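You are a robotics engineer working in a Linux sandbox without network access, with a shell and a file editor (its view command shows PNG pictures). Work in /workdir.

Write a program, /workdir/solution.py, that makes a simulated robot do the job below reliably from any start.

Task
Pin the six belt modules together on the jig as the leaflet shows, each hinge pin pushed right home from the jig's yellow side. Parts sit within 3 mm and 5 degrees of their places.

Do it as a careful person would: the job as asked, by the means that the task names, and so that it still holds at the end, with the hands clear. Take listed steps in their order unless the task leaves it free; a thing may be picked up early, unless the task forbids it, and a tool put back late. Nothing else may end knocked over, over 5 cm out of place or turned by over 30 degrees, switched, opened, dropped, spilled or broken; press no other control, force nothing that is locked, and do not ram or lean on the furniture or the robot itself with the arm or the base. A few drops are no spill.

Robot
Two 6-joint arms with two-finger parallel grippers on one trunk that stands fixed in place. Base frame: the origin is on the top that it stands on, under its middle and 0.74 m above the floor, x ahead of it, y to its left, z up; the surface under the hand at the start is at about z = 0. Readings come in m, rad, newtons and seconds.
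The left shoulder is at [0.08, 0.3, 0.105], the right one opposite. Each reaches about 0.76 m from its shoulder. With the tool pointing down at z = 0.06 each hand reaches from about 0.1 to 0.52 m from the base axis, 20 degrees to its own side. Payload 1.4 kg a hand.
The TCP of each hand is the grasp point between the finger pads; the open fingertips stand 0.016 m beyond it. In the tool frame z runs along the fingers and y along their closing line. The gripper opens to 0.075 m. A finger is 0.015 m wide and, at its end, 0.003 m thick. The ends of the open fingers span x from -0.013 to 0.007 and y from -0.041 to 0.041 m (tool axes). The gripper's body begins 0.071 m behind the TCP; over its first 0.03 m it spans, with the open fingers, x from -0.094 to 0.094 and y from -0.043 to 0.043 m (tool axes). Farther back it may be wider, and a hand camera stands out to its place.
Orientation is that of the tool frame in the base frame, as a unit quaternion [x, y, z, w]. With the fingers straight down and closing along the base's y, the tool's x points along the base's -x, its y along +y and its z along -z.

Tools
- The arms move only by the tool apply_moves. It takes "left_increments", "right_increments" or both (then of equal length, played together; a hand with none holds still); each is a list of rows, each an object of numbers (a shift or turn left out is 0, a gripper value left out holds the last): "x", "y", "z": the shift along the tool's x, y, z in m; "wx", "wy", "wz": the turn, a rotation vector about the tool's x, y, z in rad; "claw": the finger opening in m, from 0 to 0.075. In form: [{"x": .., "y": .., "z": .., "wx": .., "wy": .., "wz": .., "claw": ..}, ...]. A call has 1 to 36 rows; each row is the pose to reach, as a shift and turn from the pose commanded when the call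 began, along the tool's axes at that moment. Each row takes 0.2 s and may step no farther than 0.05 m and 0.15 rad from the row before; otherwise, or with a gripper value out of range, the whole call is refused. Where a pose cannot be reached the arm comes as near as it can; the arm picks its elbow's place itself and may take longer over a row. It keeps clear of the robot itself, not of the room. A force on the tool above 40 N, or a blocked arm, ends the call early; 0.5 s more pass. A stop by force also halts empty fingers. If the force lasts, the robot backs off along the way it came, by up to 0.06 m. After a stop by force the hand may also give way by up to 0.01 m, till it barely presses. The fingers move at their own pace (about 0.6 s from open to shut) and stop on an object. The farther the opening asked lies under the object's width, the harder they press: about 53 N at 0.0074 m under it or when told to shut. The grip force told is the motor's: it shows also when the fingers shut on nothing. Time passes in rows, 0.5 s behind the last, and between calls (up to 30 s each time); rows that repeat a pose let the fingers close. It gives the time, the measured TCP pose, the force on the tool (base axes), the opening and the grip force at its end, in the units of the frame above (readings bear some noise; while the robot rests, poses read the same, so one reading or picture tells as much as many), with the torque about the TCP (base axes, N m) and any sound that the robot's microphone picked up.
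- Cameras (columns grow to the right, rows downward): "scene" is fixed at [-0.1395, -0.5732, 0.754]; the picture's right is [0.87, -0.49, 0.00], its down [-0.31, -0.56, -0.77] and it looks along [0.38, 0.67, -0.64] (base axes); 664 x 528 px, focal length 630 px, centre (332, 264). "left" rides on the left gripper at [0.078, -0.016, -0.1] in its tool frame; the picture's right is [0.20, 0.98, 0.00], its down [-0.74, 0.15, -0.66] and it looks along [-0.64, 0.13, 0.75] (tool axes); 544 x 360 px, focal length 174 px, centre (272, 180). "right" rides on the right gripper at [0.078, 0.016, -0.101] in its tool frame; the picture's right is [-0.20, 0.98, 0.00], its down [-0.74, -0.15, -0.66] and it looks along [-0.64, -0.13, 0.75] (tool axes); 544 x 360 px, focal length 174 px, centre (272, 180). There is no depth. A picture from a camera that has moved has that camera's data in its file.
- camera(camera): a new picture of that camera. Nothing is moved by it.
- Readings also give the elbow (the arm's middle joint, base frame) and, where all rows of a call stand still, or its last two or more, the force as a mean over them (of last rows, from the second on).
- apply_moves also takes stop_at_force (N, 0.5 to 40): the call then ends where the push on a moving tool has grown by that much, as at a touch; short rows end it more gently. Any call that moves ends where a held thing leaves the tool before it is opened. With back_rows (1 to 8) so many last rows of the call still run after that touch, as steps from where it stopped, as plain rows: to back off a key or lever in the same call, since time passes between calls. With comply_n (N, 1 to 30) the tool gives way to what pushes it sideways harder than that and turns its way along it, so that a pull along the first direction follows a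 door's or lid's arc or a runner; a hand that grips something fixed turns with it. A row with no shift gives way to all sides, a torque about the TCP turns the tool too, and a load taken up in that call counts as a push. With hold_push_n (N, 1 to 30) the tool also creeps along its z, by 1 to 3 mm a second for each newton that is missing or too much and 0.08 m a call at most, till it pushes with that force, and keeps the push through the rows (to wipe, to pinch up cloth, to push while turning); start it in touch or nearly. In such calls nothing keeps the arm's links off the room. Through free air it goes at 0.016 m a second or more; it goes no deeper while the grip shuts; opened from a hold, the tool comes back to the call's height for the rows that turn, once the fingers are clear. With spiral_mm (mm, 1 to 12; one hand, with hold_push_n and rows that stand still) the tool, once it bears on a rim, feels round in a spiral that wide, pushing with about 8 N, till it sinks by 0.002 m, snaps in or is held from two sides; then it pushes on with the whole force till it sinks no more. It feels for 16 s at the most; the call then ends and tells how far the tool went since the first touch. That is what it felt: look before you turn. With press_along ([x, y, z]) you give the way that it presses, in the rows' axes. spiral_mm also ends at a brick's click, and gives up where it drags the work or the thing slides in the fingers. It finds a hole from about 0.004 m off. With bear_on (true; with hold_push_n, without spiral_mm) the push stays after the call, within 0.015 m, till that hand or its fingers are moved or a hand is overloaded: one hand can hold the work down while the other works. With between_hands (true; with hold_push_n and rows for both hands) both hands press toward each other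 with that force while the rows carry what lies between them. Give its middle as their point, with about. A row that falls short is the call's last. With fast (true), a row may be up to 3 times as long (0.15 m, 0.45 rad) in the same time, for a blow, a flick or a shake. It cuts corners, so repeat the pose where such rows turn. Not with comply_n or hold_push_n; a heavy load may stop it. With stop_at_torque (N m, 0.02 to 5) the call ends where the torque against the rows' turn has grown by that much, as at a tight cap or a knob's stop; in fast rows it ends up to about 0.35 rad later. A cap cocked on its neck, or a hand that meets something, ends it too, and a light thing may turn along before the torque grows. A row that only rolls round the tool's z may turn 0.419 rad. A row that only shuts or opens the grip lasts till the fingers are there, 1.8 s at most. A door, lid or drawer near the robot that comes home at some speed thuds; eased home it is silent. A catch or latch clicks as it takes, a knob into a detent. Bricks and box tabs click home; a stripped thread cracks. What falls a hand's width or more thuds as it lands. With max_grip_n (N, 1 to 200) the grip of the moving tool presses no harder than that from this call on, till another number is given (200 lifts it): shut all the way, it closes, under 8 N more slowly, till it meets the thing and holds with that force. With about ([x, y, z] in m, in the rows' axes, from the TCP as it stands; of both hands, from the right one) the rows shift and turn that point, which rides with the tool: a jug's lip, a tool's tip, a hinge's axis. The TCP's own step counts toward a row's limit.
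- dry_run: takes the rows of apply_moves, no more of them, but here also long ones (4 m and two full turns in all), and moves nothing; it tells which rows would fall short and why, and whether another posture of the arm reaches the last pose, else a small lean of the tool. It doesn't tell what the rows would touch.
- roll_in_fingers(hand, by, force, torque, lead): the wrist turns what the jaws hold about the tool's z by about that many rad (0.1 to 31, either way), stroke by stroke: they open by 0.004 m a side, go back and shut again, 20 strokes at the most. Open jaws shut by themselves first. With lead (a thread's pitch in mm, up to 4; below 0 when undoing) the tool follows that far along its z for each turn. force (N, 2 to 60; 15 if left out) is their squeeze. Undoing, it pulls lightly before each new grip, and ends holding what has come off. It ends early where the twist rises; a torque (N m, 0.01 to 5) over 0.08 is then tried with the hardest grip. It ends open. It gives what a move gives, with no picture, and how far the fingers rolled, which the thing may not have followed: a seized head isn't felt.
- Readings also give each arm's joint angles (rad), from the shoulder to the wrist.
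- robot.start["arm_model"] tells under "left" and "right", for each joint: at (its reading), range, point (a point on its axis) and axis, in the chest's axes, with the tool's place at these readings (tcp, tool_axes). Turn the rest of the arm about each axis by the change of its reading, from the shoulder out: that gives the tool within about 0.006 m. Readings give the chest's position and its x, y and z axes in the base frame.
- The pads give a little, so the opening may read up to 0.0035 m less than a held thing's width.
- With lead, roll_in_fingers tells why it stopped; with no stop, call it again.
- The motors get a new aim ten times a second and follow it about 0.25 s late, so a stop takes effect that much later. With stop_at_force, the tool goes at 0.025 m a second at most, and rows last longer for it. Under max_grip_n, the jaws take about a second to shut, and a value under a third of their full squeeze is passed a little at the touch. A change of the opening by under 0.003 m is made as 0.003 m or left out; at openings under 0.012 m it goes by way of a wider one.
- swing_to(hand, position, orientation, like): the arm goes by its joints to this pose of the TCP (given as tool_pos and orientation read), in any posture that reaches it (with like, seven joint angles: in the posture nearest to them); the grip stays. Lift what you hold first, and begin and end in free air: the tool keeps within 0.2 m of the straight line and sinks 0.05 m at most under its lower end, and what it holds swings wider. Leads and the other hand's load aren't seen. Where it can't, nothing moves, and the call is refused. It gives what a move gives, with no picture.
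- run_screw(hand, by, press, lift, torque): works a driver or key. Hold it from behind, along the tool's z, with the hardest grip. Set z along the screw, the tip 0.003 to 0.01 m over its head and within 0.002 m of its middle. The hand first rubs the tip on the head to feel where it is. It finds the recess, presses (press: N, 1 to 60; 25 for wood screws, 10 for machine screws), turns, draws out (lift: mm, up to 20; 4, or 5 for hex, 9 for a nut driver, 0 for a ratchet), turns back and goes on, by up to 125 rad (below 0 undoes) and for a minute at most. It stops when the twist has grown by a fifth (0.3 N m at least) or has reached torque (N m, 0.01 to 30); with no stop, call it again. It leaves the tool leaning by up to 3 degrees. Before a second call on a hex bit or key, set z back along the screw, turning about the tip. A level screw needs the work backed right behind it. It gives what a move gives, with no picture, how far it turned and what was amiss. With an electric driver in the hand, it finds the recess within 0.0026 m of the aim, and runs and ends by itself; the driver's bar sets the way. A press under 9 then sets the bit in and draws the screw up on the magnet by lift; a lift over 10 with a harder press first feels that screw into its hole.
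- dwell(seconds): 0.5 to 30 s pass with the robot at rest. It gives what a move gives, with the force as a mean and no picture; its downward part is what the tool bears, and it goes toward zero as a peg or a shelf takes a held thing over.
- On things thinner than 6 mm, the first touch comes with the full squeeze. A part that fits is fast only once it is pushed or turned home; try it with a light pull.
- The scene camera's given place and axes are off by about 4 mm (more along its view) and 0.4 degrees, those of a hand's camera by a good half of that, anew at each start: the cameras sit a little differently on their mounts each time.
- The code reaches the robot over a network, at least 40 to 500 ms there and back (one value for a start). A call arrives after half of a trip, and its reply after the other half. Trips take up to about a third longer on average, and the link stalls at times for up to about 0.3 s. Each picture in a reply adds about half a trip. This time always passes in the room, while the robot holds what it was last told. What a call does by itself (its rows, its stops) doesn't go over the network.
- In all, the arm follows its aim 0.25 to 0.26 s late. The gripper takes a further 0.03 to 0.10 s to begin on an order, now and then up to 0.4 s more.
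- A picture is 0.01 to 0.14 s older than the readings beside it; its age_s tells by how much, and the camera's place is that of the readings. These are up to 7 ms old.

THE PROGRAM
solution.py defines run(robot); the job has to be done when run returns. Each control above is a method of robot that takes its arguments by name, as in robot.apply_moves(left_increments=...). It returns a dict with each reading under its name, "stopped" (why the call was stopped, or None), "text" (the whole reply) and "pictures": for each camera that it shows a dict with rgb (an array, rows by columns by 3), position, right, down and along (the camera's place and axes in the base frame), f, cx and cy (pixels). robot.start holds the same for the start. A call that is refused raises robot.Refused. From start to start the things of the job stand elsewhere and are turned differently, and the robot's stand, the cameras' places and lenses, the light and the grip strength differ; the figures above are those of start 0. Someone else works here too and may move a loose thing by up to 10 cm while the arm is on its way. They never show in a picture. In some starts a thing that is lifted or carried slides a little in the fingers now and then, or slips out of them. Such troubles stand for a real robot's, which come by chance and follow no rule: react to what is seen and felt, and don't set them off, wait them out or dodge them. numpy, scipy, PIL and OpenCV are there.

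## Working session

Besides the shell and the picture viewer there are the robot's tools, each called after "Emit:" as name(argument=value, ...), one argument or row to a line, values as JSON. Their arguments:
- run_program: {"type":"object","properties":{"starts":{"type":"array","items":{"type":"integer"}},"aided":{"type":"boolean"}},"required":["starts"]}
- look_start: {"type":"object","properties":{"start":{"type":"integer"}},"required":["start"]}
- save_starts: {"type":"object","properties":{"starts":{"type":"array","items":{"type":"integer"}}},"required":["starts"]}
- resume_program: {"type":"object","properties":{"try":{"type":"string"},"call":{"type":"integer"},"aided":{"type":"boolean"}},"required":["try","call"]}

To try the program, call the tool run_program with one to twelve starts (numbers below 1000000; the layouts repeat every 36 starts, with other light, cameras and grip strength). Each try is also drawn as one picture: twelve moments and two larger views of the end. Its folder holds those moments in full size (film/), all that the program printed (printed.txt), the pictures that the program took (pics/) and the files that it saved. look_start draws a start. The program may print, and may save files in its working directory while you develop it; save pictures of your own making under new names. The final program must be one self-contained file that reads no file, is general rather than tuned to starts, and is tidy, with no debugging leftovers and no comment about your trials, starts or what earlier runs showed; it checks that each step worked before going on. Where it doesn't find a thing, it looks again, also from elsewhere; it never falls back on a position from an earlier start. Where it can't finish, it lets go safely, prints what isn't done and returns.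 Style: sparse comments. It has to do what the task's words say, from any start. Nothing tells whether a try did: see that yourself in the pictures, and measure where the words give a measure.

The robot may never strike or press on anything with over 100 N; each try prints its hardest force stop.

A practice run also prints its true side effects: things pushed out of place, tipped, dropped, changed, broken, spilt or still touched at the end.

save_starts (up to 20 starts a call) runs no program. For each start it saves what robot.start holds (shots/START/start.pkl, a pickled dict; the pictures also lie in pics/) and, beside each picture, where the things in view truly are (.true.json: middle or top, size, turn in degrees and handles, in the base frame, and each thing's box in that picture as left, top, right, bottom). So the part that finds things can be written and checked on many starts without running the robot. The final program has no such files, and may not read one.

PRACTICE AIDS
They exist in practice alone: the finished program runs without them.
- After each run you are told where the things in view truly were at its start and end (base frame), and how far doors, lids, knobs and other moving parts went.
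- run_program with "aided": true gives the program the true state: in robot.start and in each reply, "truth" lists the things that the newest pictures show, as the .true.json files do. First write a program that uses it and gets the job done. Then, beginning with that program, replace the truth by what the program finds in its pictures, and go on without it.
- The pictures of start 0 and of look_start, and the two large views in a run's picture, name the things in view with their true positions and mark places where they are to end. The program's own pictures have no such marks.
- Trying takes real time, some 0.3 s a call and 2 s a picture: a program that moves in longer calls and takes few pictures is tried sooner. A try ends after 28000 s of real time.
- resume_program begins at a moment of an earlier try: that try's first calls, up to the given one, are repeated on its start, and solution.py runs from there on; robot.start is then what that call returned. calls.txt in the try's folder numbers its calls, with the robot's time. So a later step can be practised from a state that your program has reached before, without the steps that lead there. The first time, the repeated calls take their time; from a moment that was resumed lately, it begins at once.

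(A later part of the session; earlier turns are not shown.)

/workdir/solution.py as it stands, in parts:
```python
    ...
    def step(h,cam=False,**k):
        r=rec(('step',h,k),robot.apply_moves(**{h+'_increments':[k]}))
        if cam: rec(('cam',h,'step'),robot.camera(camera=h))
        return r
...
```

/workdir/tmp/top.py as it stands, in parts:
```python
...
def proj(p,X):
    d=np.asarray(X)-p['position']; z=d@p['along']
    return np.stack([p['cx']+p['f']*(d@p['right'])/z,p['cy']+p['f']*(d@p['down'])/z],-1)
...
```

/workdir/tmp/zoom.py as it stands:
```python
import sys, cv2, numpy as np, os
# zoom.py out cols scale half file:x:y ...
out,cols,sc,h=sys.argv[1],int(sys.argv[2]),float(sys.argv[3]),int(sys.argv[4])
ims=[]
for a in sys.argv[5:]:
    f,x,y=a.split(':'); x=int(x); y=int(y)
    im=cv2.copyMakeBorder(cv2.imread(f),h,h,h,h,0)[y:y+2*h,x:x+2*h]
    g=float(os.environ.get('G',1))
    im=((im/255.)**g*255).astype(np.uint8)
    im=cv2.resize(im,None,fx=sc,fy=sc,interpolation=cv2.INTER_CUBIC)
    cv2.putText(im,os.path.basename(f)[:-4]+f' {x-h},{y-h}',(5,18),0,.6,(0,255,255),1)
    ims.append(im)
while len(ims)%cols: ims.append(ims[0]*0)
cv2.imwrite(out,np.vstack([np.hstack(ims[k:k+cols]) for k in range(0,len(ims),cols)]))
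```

View /workdir/tmp/a.png

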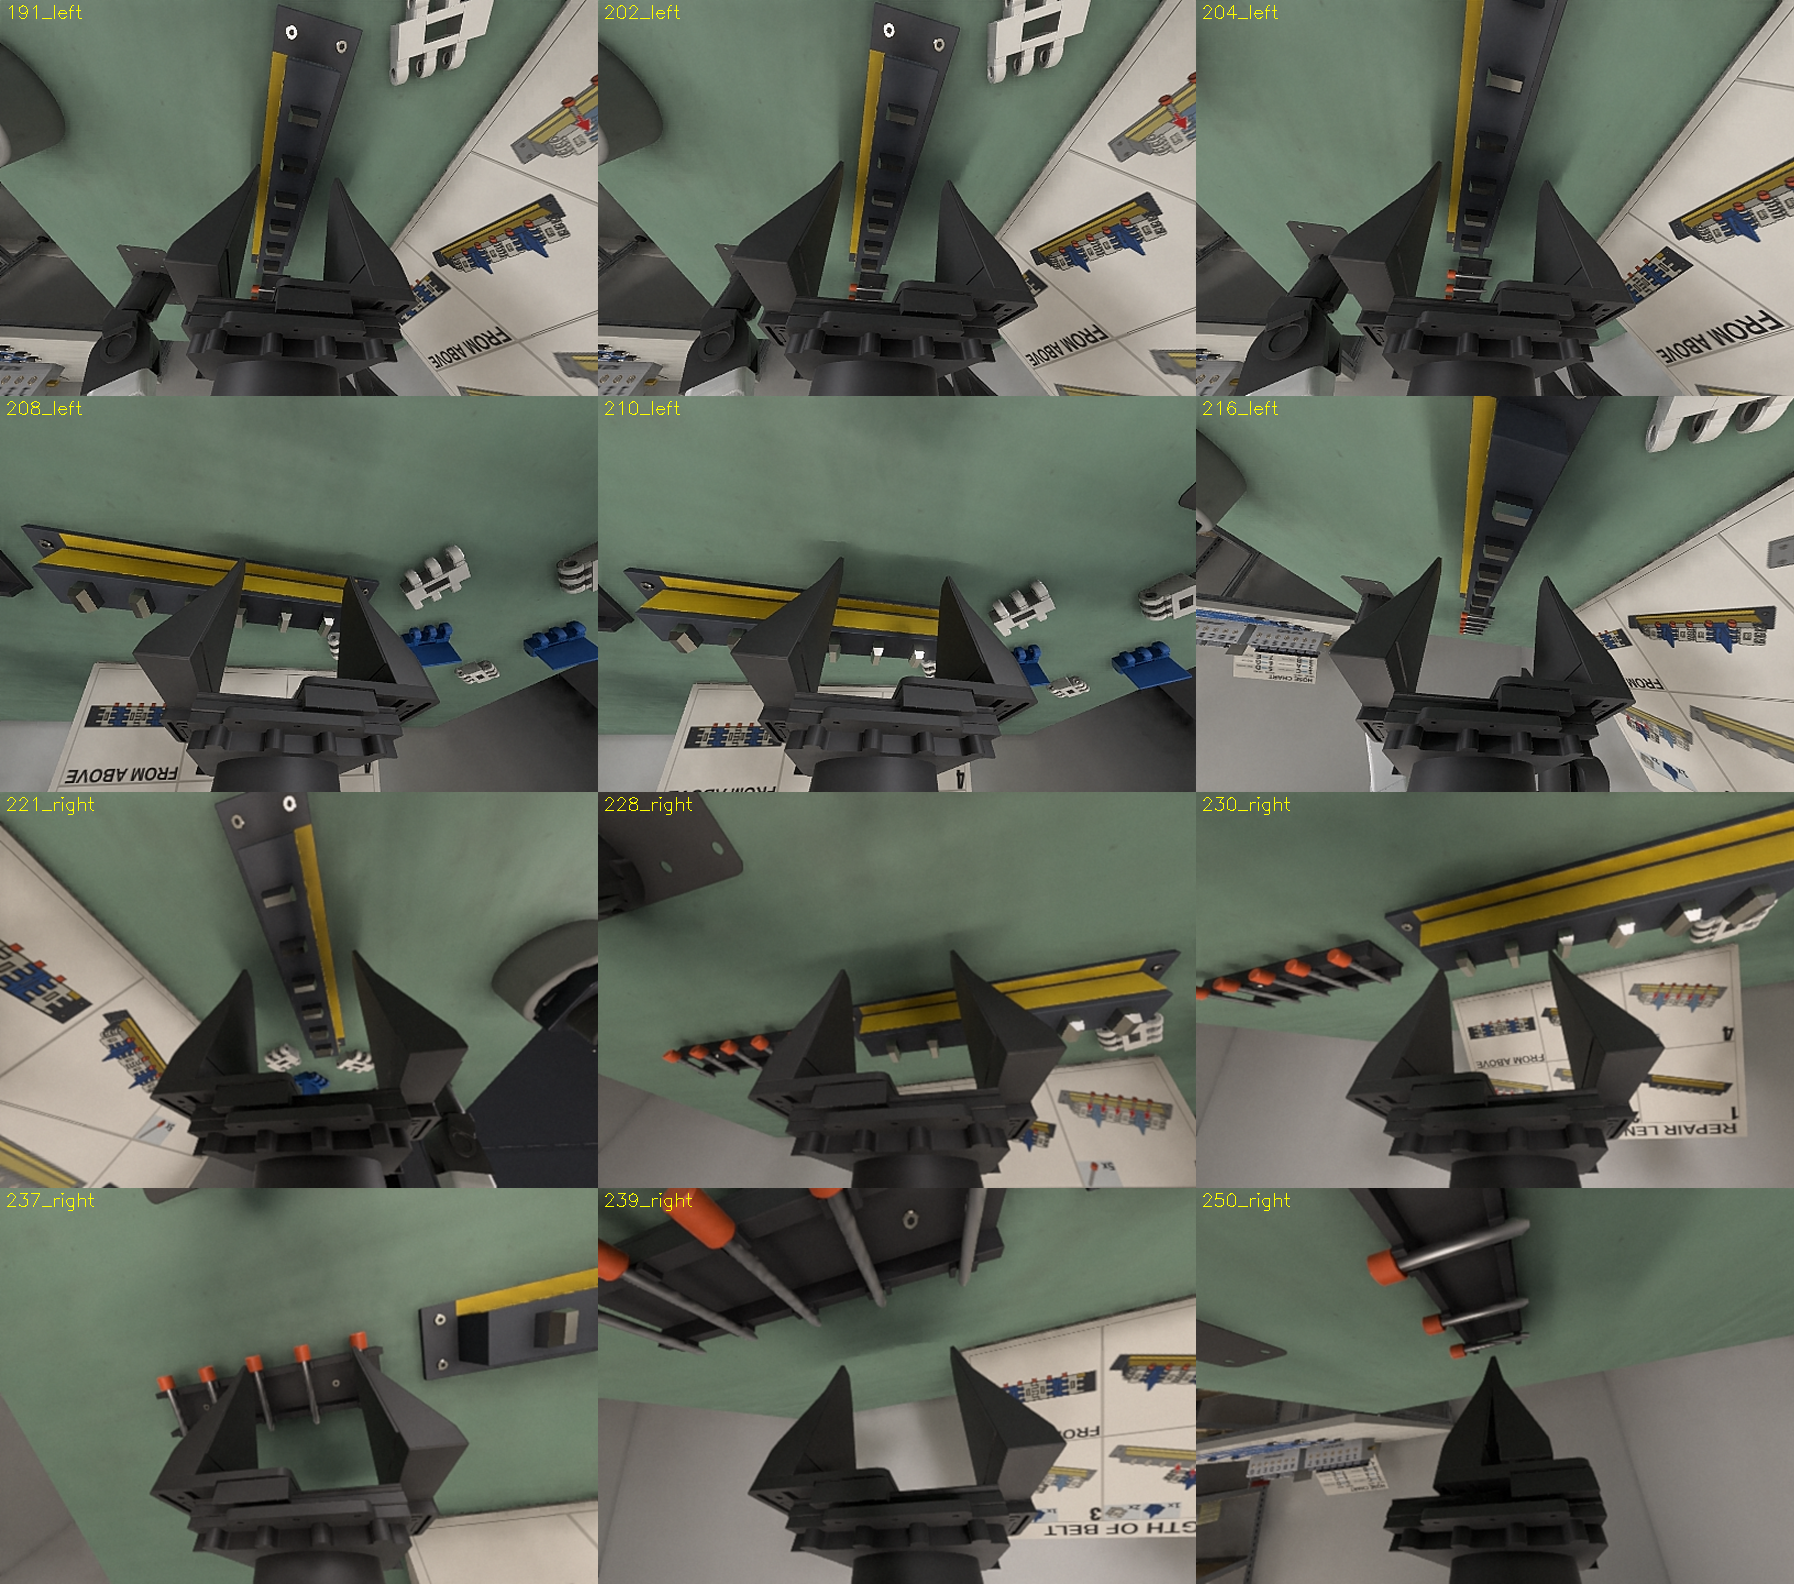

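```bash
cd /workdir; P=runs/005_start13/pics; G=0.55 python3 tmp/zoom.py tmp/a.png 3 5 60 $P/216_left.png:285:100 $P/210_left.png:75:205 $P/237_right.png:455:130 $P/237_right.png:500:130 $P/248_right.png:272:210 $P/250_right.png:210:65 $P/239_right.png:300:60 $P/202_left.png:280:60 $P/230_right.png:225:140
```

```text
(no output)
```

View /workdir/tmp/a.png

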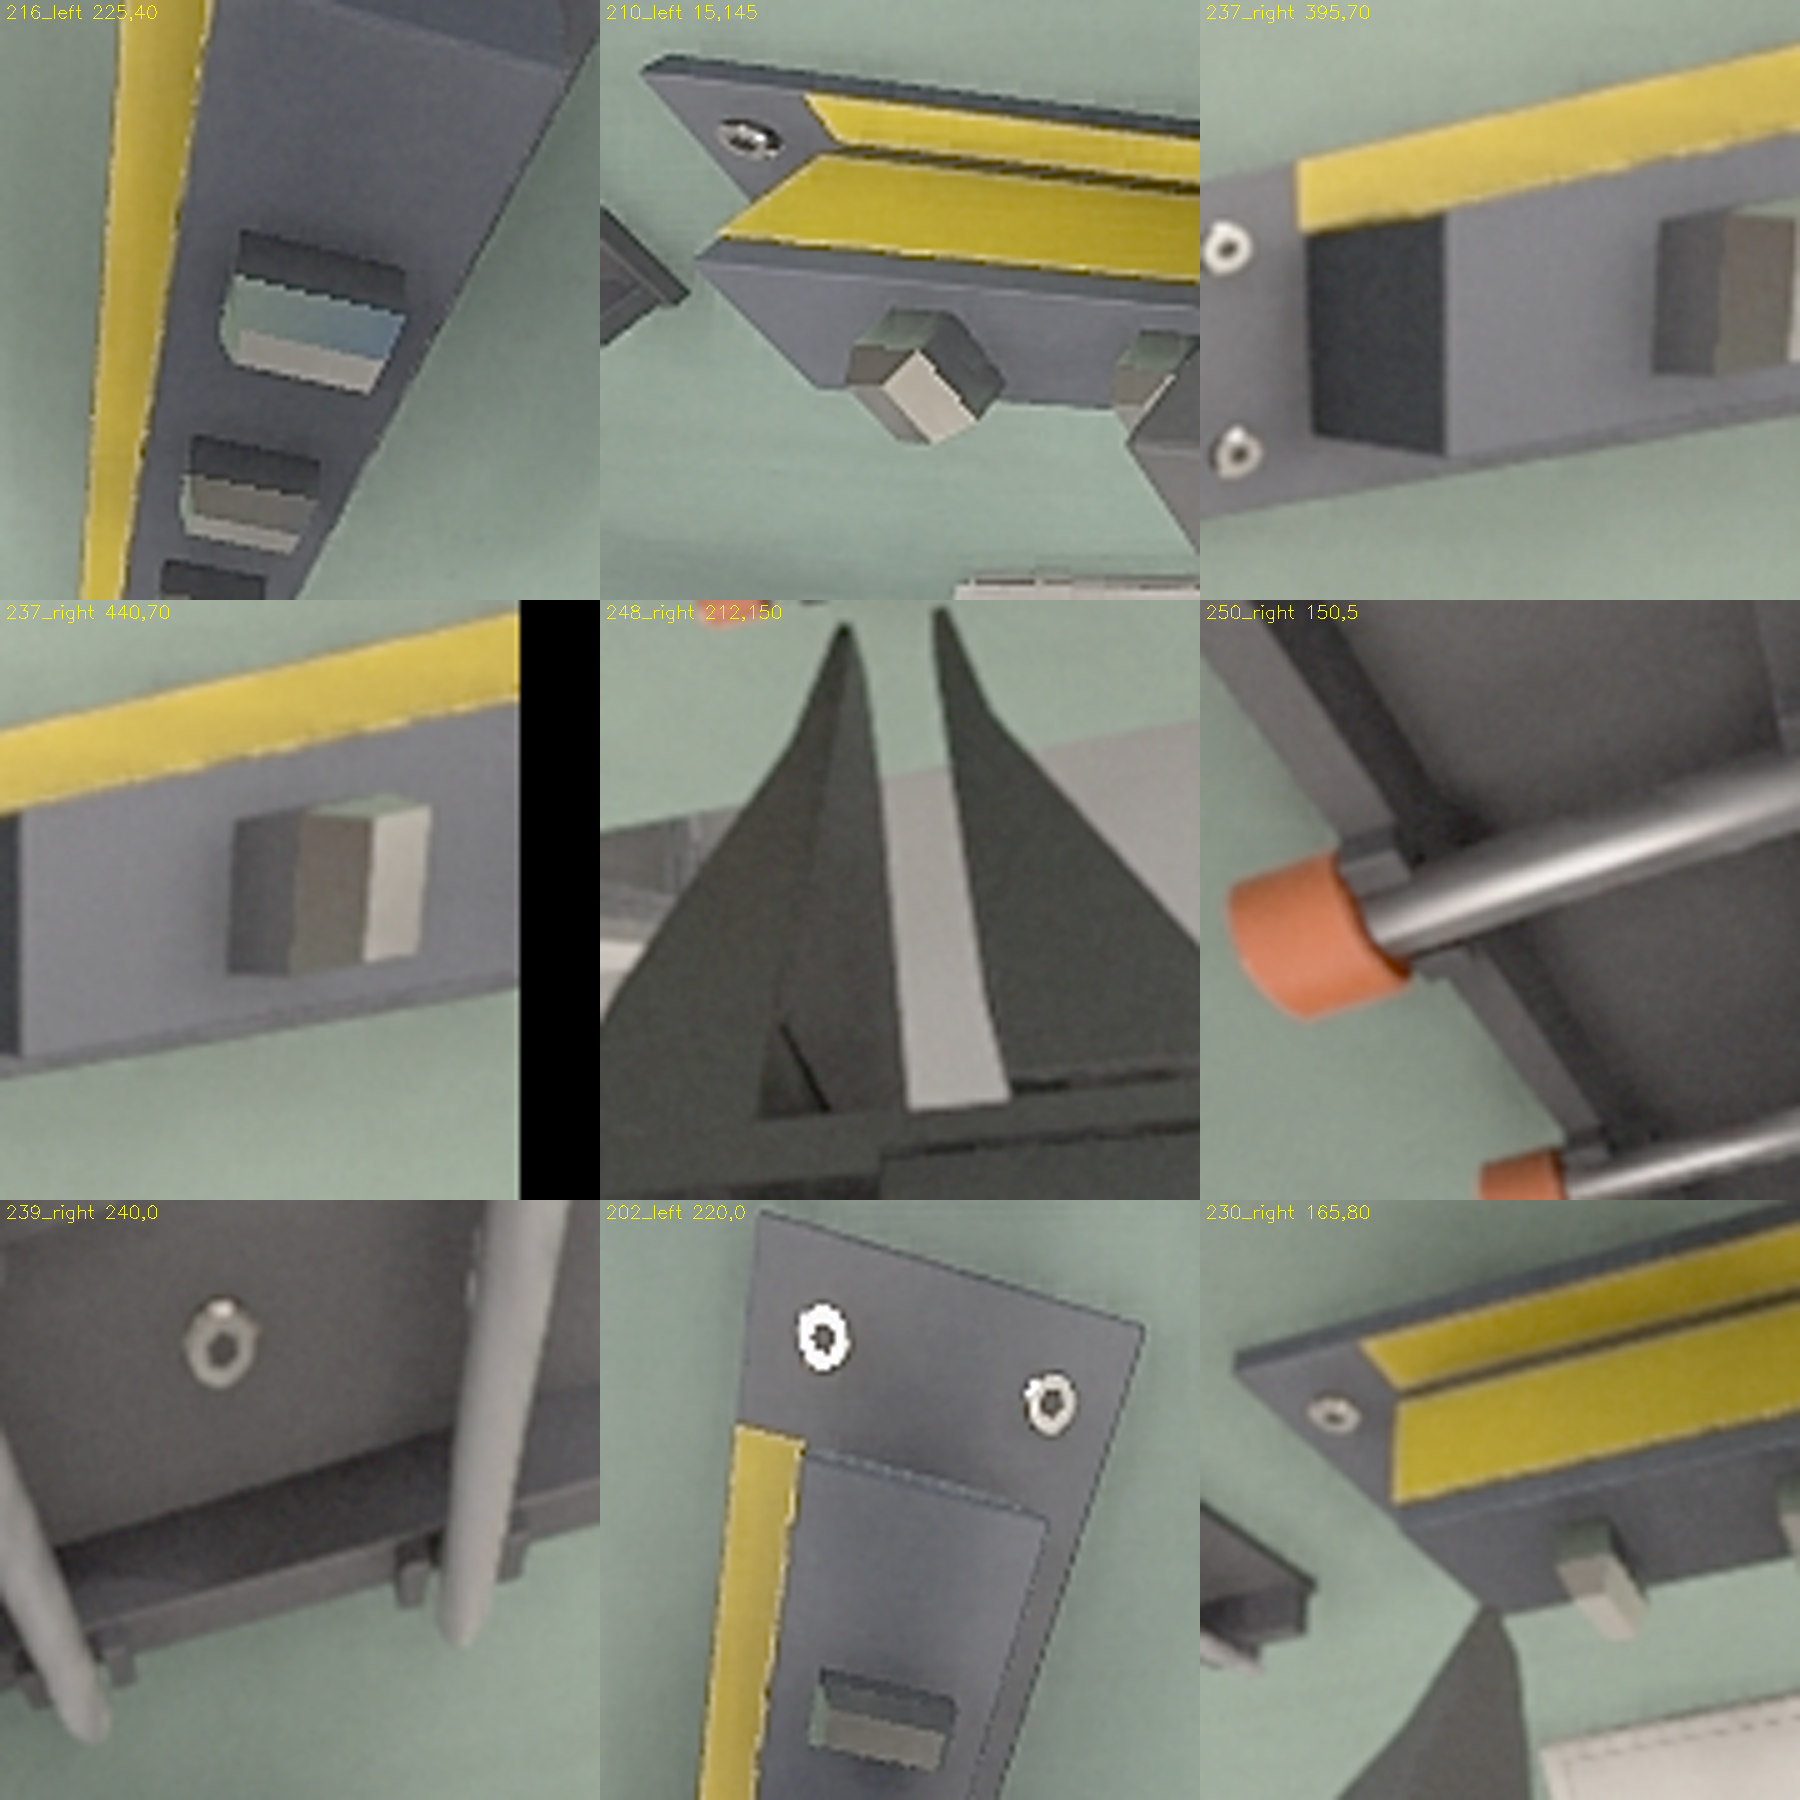

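```bash
mkdir -p /workdir/src; cd /workdir; cat > src/a_head.py <<'E'
import itertools

import cv2
import numpy as np
from scipy.spatial import ConvexHull
from scipy.spatial.transform import Rotation

X, Y, Z = np.eye(3)


# ---------------------------------------------------------------- poses

def rot(vector):
    return cv2.Rodrigues(np.asarray(vector, float))[0]


def rotvec(matrix):
    return Rotation.from_matrix(matrix).as_rotvec()


def pose(p=(0, 0, 0), R=np.eye(3)):
    T = np.eye(4)
    T[:3, :3], T[:3, 3] = R, p
    return T


def inv(T):
    return pose(-T[:3, :3].T @ T[:3, 3], T[:3, :3].T)


def carry(T, points):
    return np.asarray(points) @ T[:3, :3].T + T[:3, 3]


def nudged(T, step):
    return pose(T[:3, 3] + step[:3], rot(step[3:]) @ T[:3, :3])


def gap(A, B):
    """The shift and turn, in base axes, that take pose A to pose B."""
    return np.r_[B[:3, 3] - A[:3, 3], rotvec(B[:3, :3] @ A[:3, :3].T)]


def skew(v):
    return np.array([[0, -v[2], v[1]], [v[2], 0, -v[0]], [-v[1], v[0], 0]])


def norm(v):
    return np.linalg.norm(v, axis=-1)


def unit(v):
    return v / np.maximum(norm(v), 1e-12)[..., None]
E
cat > cal.py <<'E'
# calibration tools: parametric wire models fitted to generic image edges
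import pickle, sys
exec(open('/workdir/src/a_head.py').read())
np.set_printoptions(precision=2,suppress=True,linewidth=200)
def box(x0,x1,y0,y1,z0,z1): return np.array(list(itertools.product((x0,x1),(y0,y1),(z0,z1))),float)
def lathe(profile,y=0,z=0,n=24):
    a=(np.arange(n)+.5)*2*np.pi/n
    return np.array([(x,y+r*np.cos(t),z+r*np.sin(t)) for x,r in profile for t in a])
class Solid:
    def __init__(s,V,mat,edges=True):
        s.V=V; s.mat=mat; h=ConvexHull(V); eq=h.equations
        s.planes=np.unique(np.round(eq,7),axis=0)
        E=[]
        for i,(sx,nb) in enumerate(zip(h.simplices,h.neighbors)):
            for k in range(3):
                j=nb[k]
                if j>i and eq[i,:3]@eq[j,:3]<0.9999:
                    a,b=np.delete(sx,k); E.append((a,b,eq[i,:3],eq[j,:3]))
        s.E=E if edges else []
class PM:
    """parametric model; samples keep (vertex a, vertex b, fraction) so they follow the parameters"""
    def __init__(s,fn,par,step=0.0015):
        s.fn=fn; s.par=par; parts=fn(par); s.solids=[Solid(*p) for p in parts]
        off=0; A=[];B=[];F=[];N1=[];N2=[];M=[]
        for so in s.solids:
            for a,b,n1,n2 in so.E:
                L=norm(so.V[a]-so.V[b]); n=max(1,int(round(L/(step if L<0.1 else 2*step))))
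                if L<0.0005: continue
                for f in (np.arange(n)+.5)/n:
                    p=so.V[a]*(1-f)+so.V[b]*f
                    if any(o is not so and o.mat==so.mat and (o.planes[:,:3]@p+o.planes[:,3]).max()<1e-5 for o in s.solids): continue
                    A.append(off+a);B.append(off+b);F.append(f);N1.append(n1);N2.append(n2);M.append(so.mat)
            off+=len(so.V)
        s.A,s.B,s.F,s.N1,s.N2,s.M=map(np.array,(A,B,F,N1,N2,M))
        s.P,s.T=s.pts(par)
    def pts(s,par):
        V=np.vstack([p[0] for p in s.fn(par)])
        return V[s.A]*(1-s.F[:,None])+V[s.B]*s.F[:,None], unit(V[s.B]-V[s.A])
    def hit(s,o,D):
        best=np.full(len(D),np.inf)
        for so in s.solids:
            den=D@so.planes[:,:3].T; num=-(so.planes[:,:3]@o+so.planes[:,3])
            with np.errstate(divide='ignore',invalid='ignore'): t=num/den
            t0=np.where(den<0,t,-np.inf).max(1); t1=np.where(den>0,t,np.inf).min(1)
            best=np.where((t0<t1-1e-4)&(t1>0),np.minimum(best,t0),best)
        return best
def cam_pose(p):
    R=np.stack([p['right'],p['down'],p['along']],1); U,_,Vt=np.linalg.svd(R)
    return pose(p['position'],U@Vt)
def proj(p,Pc): return Pc[:,:2]/Pc[:,2:]*p['f']+[p['cx']-.5,p['cy']-.5]
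def visible(m,T,p,mask=None,crease=True,others=()):
    o=inv(T)[:3,3]; D=m.P-o; d=norm(D); D=D/d[:,None]
    f1=(m.N1*D).sum(1)<0; f2=(m.N2*D).sum(1)<0
    sharp=(m.N1*m.N2).sum(1)<0.93
    Pc=carry(T,m.P); uv=proj(p,Pc); H,W=p['rgb'].shape[:2]
    ok=((f1!=f2)|(f1&f2&sharp&crease))&(Pc[:,2]>0.02)&(uv[:,0]>3)&(uv[:,0]<W-4)&(uv[:,1]>3)&(uv[:,1]<H-4)
    i=np.flatnonzero(ok)
    i=i[m.hit(o,D[i])>d[i]-0.0008]
    for m2,T2 in others:
        i=i[m2.hit(inv(T2)[:3,3],unit(Pc[i])@T2[:3,:3])>d[i]]
    if mask is not None: i=i[~mask[uv[i,1].astype(int),uv[i,0].astype(int)]]
    return i
def feat(p):
    if 'feat' not in p:
        im=np.sqrt(p['rgb'].astype(np.float32)/255)
        l=im@np.float32([.3,.59,.11])
        p['feat']=np.dstack([l,(im[...,0]-l)*1.0,(im[...,2]-l)*1.0])
    return p['feat']
def search(p,uv,n,rng):
    s=np.arange(-rng-1,rng+1.01,.5); t=np.stack([-n[:,1],n[:,0]],1); pr=0
    for k in (-.8,0,.8):
        q=(uv[:,None]+s[None,:,None]*n[:,None]+k*t[:,None]).astype(np.float32)
        pr=pr+cv2.remap(feat(p),q[...,0],q[...,1],cv2.INTER_LINEAR,borderMode=cv2.BORDER_REPLICATE)/3
    g=norm(pr[:,3:]-pr[:,:-3]); sg=(s[3:]+s[:-3])/2
    pk=(g[:,1:-1]>=g[:,:-2])&(g[:,1:-1]>g[:,2:])
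    sc=np.where(pk,np.minimum(g[:,1:-1],.12)*np.exp(-.5*(sg[1:-1]/(rng*.6))**2),0)
    k=sc.argmax(1)+1; r=np.arange(len(k))
    a,b,c=g[r,k-1],g[r,k],g[r,k+1]
    off=sg[k]+.25*(a-c)/np.minimum(a-2*b+c,-1e-6)
    return off,np.clip((b-.025)/.06,0,1)*(sc.max(1)>0)
def measure(m,T,p,rng,mask,crease=True,others=()):
    i=visible(m,T,p,mask,crease,others)
    if len(i)==0: return i,np.zeros((0,2)),np.zeros((0,2)),np.zeros(0)
    Pc=carry(T,m.P[i]); uv=proj(p,Pc); t=unit(proj(p,Pc+1e-4*m.T[i]@T[:3,:3].T)-uv); n=np.stack([t[:,1],-t[:,0]],1)
    off,w=search(p,uv,n,rng)
    return i,uv+off[:,None]*n,n,w
def jac(p,T,P,n):
    Pc=carry(T,P); z=Pc[:,2]
    g=np.stack([n[:,0],n[:,1],-(n*Pc[:,:2]).sum(1)/z],1)*(p['f']/z)[:,None]
    return np.hstack([g,np.cross(Pc-T[:3,3],g)])
def fit(m,T,p,rngs,mask=None,crease=True,others=(),damp=(0.02,0.1)):
    for rng in rngs:
        i,tg,n,w=measure(m,T,p,rng,mask,crease,others)
        for _ in range(3):
            r=((tg-proj(p,carry(T,m.P[i])))*n).sum(1); J=jac(p,T,m.P[i],n)
            ww=w/(1+(r/max(.4,rng*.3))**2)
            T=nudged(T,np.linalg.solve(J.T@(J*ww[:,None])+np.diag(np.repeat(1/np.array(damp)**2,3)),J.T@(ww*r)))
    return T,(w*(abs(r)<.7)).sum()/max(len(i),1)
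def draw(p,items,sc=4,mask=None,crop=True,gam=.6):
    im=((p['rgb'][:,:,::-1]/255.)**gam*255).astype(np.uint8)
    im=cv2.resize(im,None,fx=sc,fy=sc,interpolation=cv2.INTER_CUBIC); U=[]
    for m,T in items:
        i=visible(m,T,p,mask); uv=(proj(p,carry(T,m.P[i]))+.5)*sc-.5; U.append(uv)
        for u in uv: cv2.circle(im,tuple(np.round(u).astype(int)),1,(255,0,255),-1)
    if crop:
        U=np.vstack(U); a=np.maximum(U.min(0).astype(int)-20,0); b=U.max(0).astype(int)+20
        im=im[a[1]:b[1],a[0]:b[0]]
    return im
def tile(ims,cols,size,out='/workdir/tmp/a.png'):
    R=[]
    for im in ims:
        k=min(size[0]/im.shape[1],size[1]/im.shape[0]); im=cv2.resize(im,None,fx=k,fy=k,interpolation=cv2.INTER_AREA if k<1 else cv2.INTER_LINEAR)[:size[1],:size[0]]
        R.append(cv2.copyMakeBorder(im,0,size[1]-im.shape[0],0,size[0]-im.shape[1],0))
    while len(R)%cols: R.append(R[0]*0)
    cv2.imwrite(out,np.vstack([np.hstack(R[k:k+cols]) for k in range(0,len(R),cols)]))
def bundle(fn,par,free,views,iters=4,rng=2,step=0.0015,prior=0.002):
    """views: list of [p,T,mask]"""
    par=dict(par)
    for it in range(iters):
        m=PM(fn,par,step); D=[]
        for k in free:
            q=dict(par); q[k]+=0.01; D.append((m.pts(q)[0]-m.P)/0.01)
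        H=np.eye(len(free))/(prior*1e3)**2; b=np.zeros(len(free)); tot=[]
        for v in views:
            p,T,mask=v[:3]; T,s=fit(m,T,p,[rng,1.5],mask); v[1]=T; tot.append(s)
            i,tg,n,w=measure(m,T,p,rng,mask)
            r=((tg-proj(p,carry(T,m.P[i])))*n).sum(1); J=jac(p,T,m.P[i],n)
            K=np.stack([(J[:,:3]*(d[i]@T[:3,:3].T)).sum(1) for d in D],1)
            ww=w/(1+(r/.6)**2)
            A=J.T@(J*ww[:,None])+np.eye(6); Bm=J.T@(K*ww[:,None])
            H+=K.T@(K*ww[:,None])-Bm.T@np.linalg.solve(A,Bm); b+=K.T@(ww*r)-Bm.T@np.linalg.solve(A,J.T@(ww*r))
        d=np.linalg.solve(H,b)
        for k,x in zip(free,d): par[k]+=x
    print('score',np.array(tot)); print({k:(round(float(par[k]),2),round(float(s),2)) for k,s in zip(free,np.sqrt(np.diag(np.linalg.inv(H))))})
    return par
def load(run,name):
    import json
    p=json.load(open(f'/workdir/runs/{run}/pics/{name}.json'))
    p={k:(np.array(v) if isinstance(v,list) else v) for k,v in p.items()}
    p['rgb']=cv2.imread(f'/workdir/runs/{run}/pics/{name}.png')[:,:,::-1].copy(); return p
E
cat > tmp/c1.py <<'E'
exec(open('/workdir/cal.py').read())
import glob,os
JP=dict(px0=-30,px1=30,py=150,pz=4,bx0=-16,bx1=16,by=125,bz=32,sx0=-29.5,sx1=-17,sy=125,fz0=5,fz1=29,fy=125,gx=10,gy=4.5,gz=38,tx=8.5,ty=2,tz=44,gc=0,pitch=40)
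def jig(q):
    g=lambda *k:[q[a]*1e-3 if a[0]!='-' else -q[a[1:]]*1e-3 for a in k]
    S=[(box(*g('px0','px1','-py','py'),0,*g('pz')),0),(box(*g('bx0','bx1','-by','by','pz','bz')),0),
       (box(*g('sx0','sx1','-sy','sy','pz'),q['pz']*1e-3+.0002),1),(box(q['bx0']*1e-3-.0002,*g('bx0','-fy','fy','fz0','fz1')),1)]
    for k in range(6):
        c=np.array([q['gc'],(k-2.5)*q['pitch'],0])*1e-3
        S.append((np.vstack([box(*g('-gx','gx','-gy','gy','bz','gz')),box(*g('-tx','tx','-ty','ty','tz','tz'))[::2]])+c,2))
    return S
def grip_mask(run,side,names):
    st=np.stack([load(run,n)['rgb'].astype(float).max(2) for n in names])
    m=(np.percentile(st,85,axis=0)<95); m[:130]=0
    return cv2.dilate(cv2.morphologyEx(m.astype(np.uint8),cv2.MORPH_CLOSE,np.ones((9,9))),np.ones((7,7)))>0
run='005_start13'
L=['202_left','204_left','206_left','208_left','210_left','213_left','216_left']; Rr=['219_right','221_right','224_right','226_right','228_right','230_right','232_right','234_right','237_right']
masks={'l':grip_mask(run,'l',L),'r':grip_mask(run,'r',Rr)}
if __name__=='__main__':
    m=PM(jig,JP); W=pose([.255,-.05,0]); ims=[]; views=[]
    for n in L+Rr:
        p=load(run,n); C=cam_pose(p); T=inv(C)@W; mk=masks[n[4]]
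        T1,s=fit(m,T,p,[12,12,8,8,6,4,3,2,2],mk,crease=False)
        print(n,round(s,2),gap(C,W@inv(T1))*1e3)
        ims.append(draw(p,[(m,T1)],3,mk)); views.append([p,T1,mk,n])
    tile(ims,4,(480,400)); pickle.dump(views,open('tmp/jv.pkl','wb'))
E
time python3 tmp/c1.py
```

```text
202_left 0.38 [ -33.33    2.84  -16.68  -20.34 -214.5     7.58]
204_left 0.25 [ -41.8    15.35  -29.28  -83.92 -342.61  -35.75]
206_left 0.38 [ -2.28  -7.98  -9.76 -17.95 -21.18  10.63]
208_left 0.51 [-13.73   5.84  -1.8    8.36 -60.31 -14.07]
210_left 0.38 [  3.78  15.71  -0.08 -28.08  18.2  -65.46]
213_left 0.51 [-10.43   5.57  -3.85  17.51 -43.05 -12.01]
216_left 0.64 [ 8.64 -0.59 -2.57 19.55 66.61  6.17]
219_right 0.4 [ -28.87    7.42  -14.88  -15.44 -170.43  -46.09]
221_right 0.53 [  5.66  -5.89  -1.24  28.83  59.03 -33.84]
224_right 0.59 [  3.26  -4.76  -2.66  21.66  47.76 -34.76]
226_right 0.46 [ -0.96   9.34   3.37 -16.84   3.39 -46.77]
228_right 0.45 [ -4.65   6.38  -0.1   -9.15 -15.84 -42.37]
230_right 0.61 [ -3.32   5.59   1.23   7.39 -10.2  -35.26]
232_right 0.13 [ -44.83  -27.1   -14.79  101.41 -257.95   19.37]
234_right 0.39 [ -9.2   -0.15 -10.5   13.7  -83.3  -34.37]
237_right 0.24 [ -48.31    6.58   41.08 -134.56 -167.45  -61.42]
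real	0m1.622s
user	0m1.496s
sys	0m0.256s
```

View /workdir/tmp/a.png

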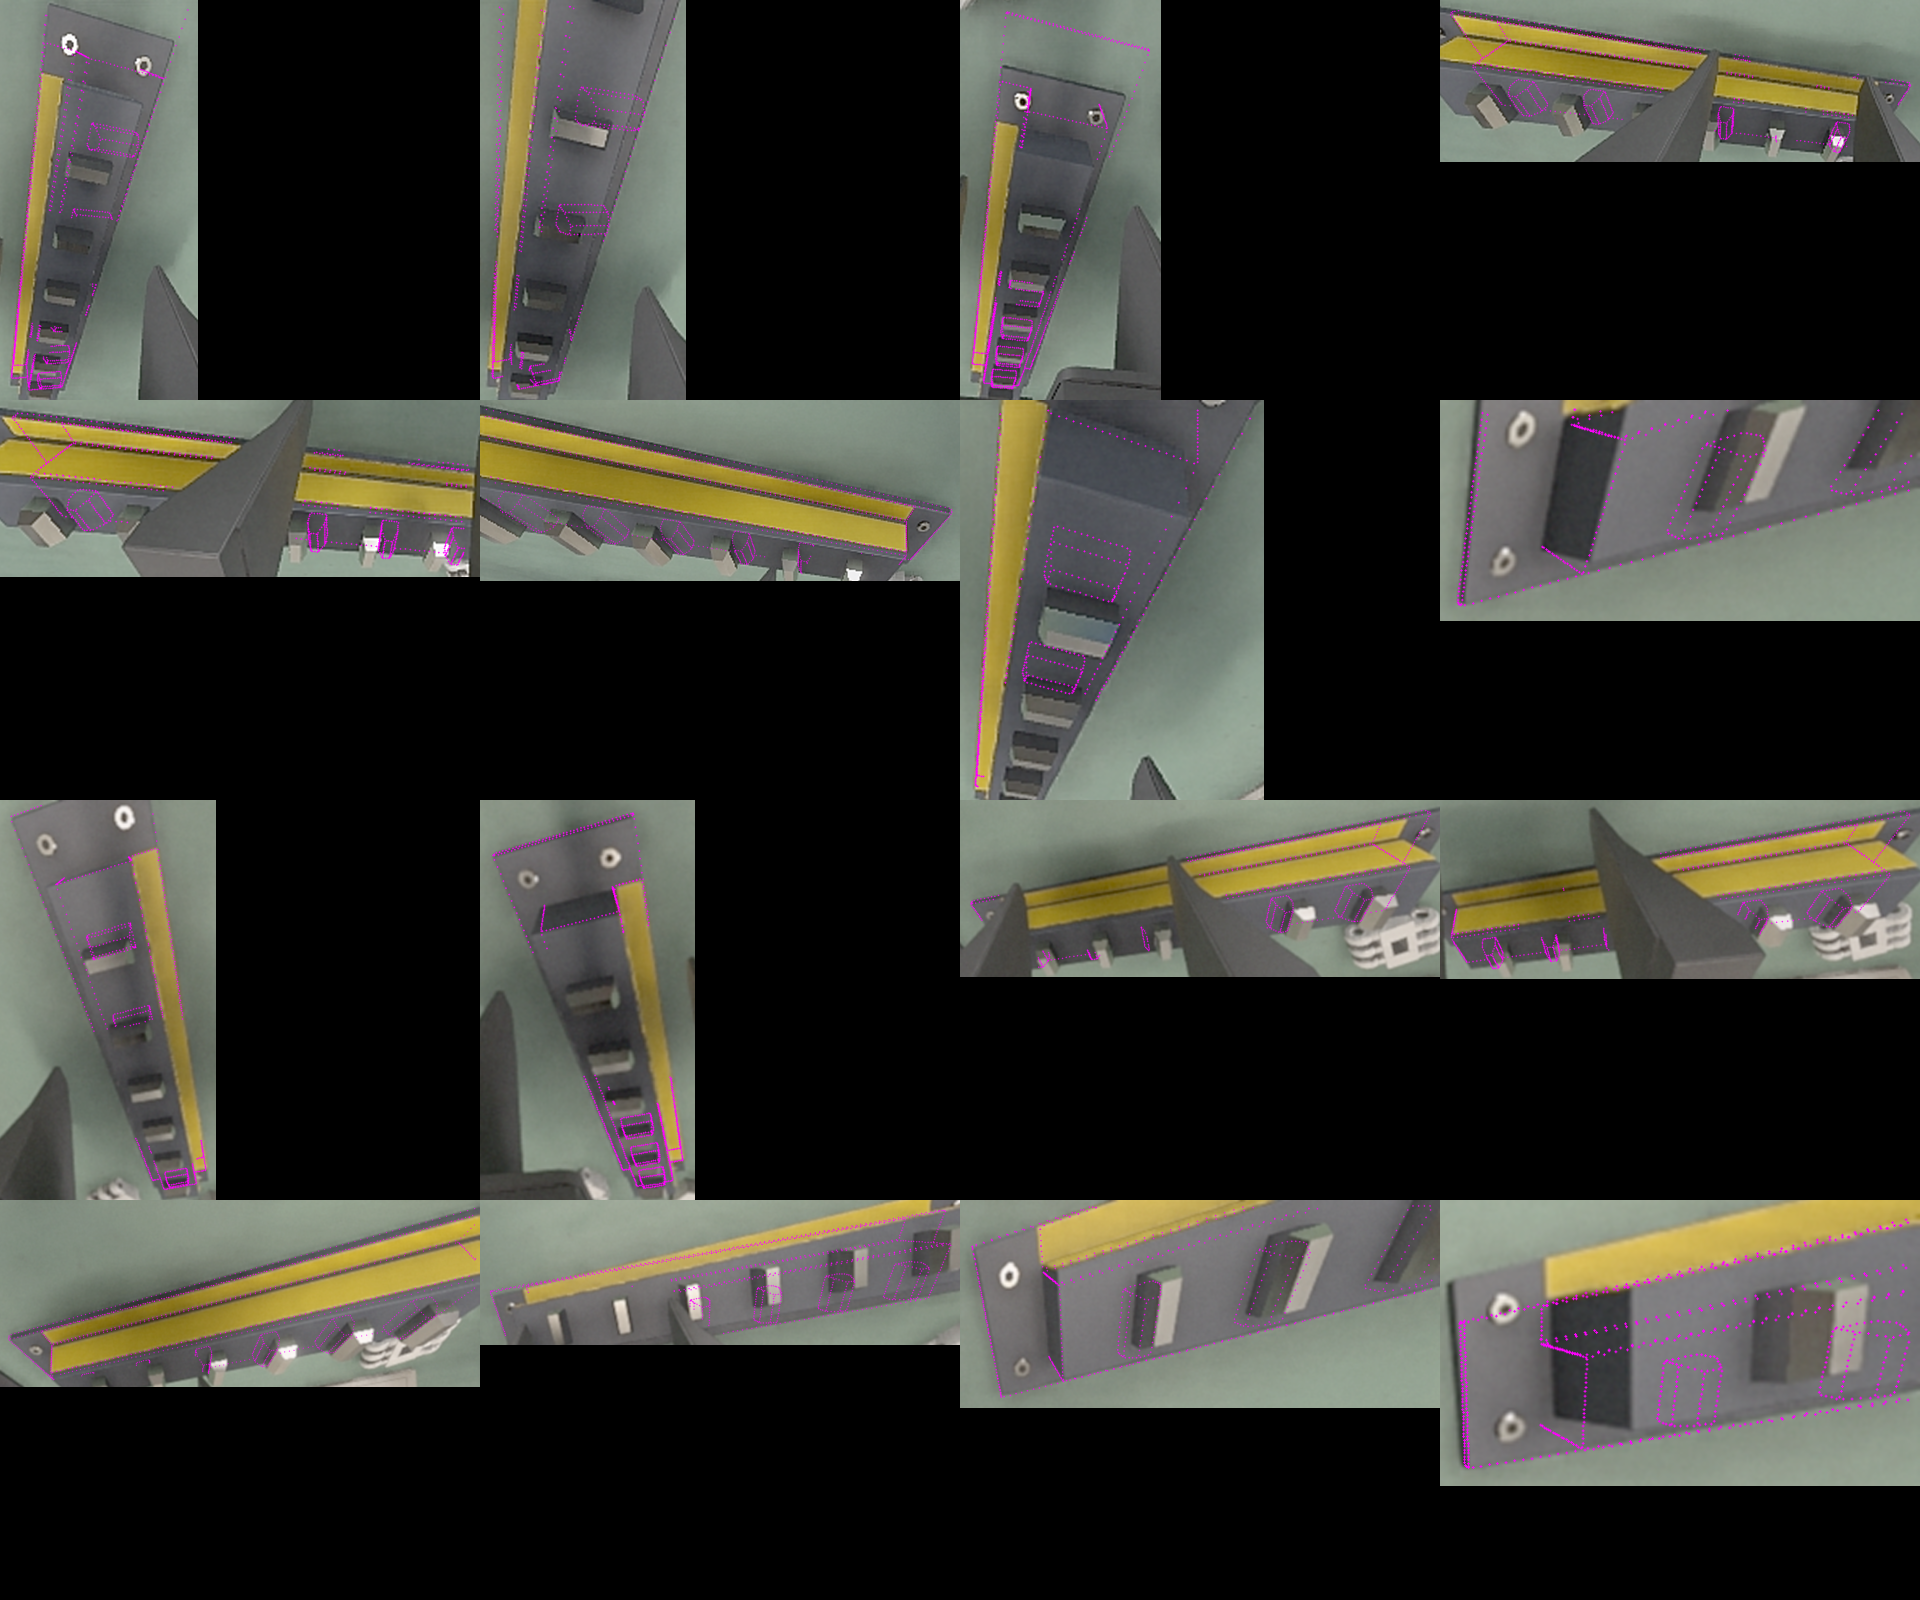

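```bash
cd /workdir; cat > tmp/c2.py <<'E'
import json
__name__='x'
exec(open('/workdir/tmp/c1.py').read())
rng=np.random.default_rng(0)
def multi(m,T,p,mk,sig,n=12,crease=True,rngs=(5,4,3,2,1.5)):
    best=(-1,T)
    for k in range(n):
        T0=nudged(T,np.r_[rng.normal(size=3)*sig[0],0,0,0]) if k else T
        if k: T0=pose(R=rot(rng.normal(size=3)*sig[1]))@T0
        T1,s=fit(m,T0,p,rngs,mk,crease,damp=(sig[0],max(sig[1],.002)))
        if s>best[0]: best=(s,T1)
    return best[1],best[0]
if 1:
  par=dict(JP); par.update(tz=47,gz=40)
  views=[]; m=PM(jig,par,.003)
  for i in (0,1,7,9,10,13,15,20,23,25,28,29,33,16,6,31,32,22):
    s=pickle.load(open(f'shots/{i}/start.pkl','rb')); p=s['pictures']['scene']
    t=[x for x in json.load(open(f'shots/{i}/pics/000_scene.true.json'))['things'] if x['name']=='hinge pin'][0]['centre']
    T,sc=multi(m,inv(cam_pose(p))@pose([t[0]-.012,t[1]+.203,0]),p,None,(.004,.002))
    print(i,round(sc,2),end='; ')
    if sc>.4: views.append([p,T,None])
  free=[k for k in par if k not in('pitch','px1')]
  for _ in range(3): par=bundle(jig,par,free,views,rng=2.5,step=.003)
  pickle.dump(par,open('tmp/jp.pkl','wb'))
  m=PM(jig,par,.003)
  tile([draw(v[0],[(m,v[1])],5) for v in views[:6]],3,(640,560))
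E
time python3 tmp/c2.py
```

```text
0 0.59; 1 0.69; 7 0.6; 9 0.57; 10 0.64; 13 0.54; 15 0.59; 20 0.32; 23 0.64; 25 0.57; 28 0.65; 29 0.65; 33 0.51; 16 0.72; 6 0.46; 31 0.65; 32 0.57; 22 0.62; score [0.75 0.78 0.72 0.69 0.76 0.63 0.7  0.76 0.61 0.79 0.81 0.57 0.75 0.5  0.76 0.69 0.73]
{'px0': (-30.68, 0.2), 'py': (152.99, 0.17), 'pz': (2.72, 0.19), 'bx0': (-17.76, 0.25), 'bx1': (19.19, 0.23), 'by': (126.78, 0.16), 'bz': (32.02, 0.3), 'sx0': (-30.91, 0.2), 'sx1': (-16.71, 0.59), 'sy': (127.19, 0.2), 'fz0': (4.52, 0.32), 'fz1': (31.94, 0.32), 'fy': (127.48, 0.19), 'gx': (10.68, 0.12), 'gy': (3.09, 0.11), 'gz': (40.41, 0.92), 'tx': (9.41, 0.18), 'ty': (1.21, 0.09), 'tz': (47.35, 0.39), 'gc': (1.81, 0.27)}
score [0.76 0.84 0.72 0.78 0.73 0.7  0.72 0.8  0.63 0.8  0.82 0.6  0.85 0.5  0.8  0.75 0.75]
{'px0': (-31.97, 0.21), 'py': (155.0, 0.16), 'pz': (0.27, 0.17), 'bx0': (-19.16, 0.26), 'bx1': (19.34, 0.24), 'by': (127.92, 0.15), 'bz': (31.38, 0.28), 'sx0': (-32.07, 0.21), 'sx1': (-16.71, 2.0), 'sy': (128.21, 0.21), 'fz0': (3.42, 0.31), 'fz1': (31.23, 0.3), 'fy': (128.64, 0.18), 'gx': (11.06, 0.11), 'gy': (2.53, 0.1), 'gz': (40.69, 0.75), 'tx': (9.18, 0.16), 'ty': (0.74, 0.08), 'tz': (47.91, 0.36), 'gc': (1.2, 0.28)}
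score [0.75 0.85 0.76 0.79 0.84 0.78 0.78 0.87 0.69 0.77 0.82 0.6  0.9  0.53 0.82 0.79 0.77]
{'px0': (-33.07, 0.22), 'py': (157.03, 0.15), 'pz': (0.07, 0.17), 'bx0': (-20.41, 0.27), 'bx1': (19.63, 0.25), 'by': (129.05, 0.15), 'bz': (32.23, 0.28), 'sx0': (-33.12, 0.22), 'sx1': (-16.71, 2.0), 'sy': (129.25, 0.21), 'fz0': (4.54, 0.31), 'fz1': (32.18, 0.3), 'fy': (130.02, 0.17), 'gx': (11.17, 0.12), 'gy': (1.93, 0.09), 'gz': (41.35, 0.83), 'tx': (9.41, 0.18), 'ty': (0.15, 0.08), 'tz': (49.64, 0.38), 'gc': (0.71, 0.3)}
real	0m5.942s
user	0m5.975s
sys	0m0.240s
```

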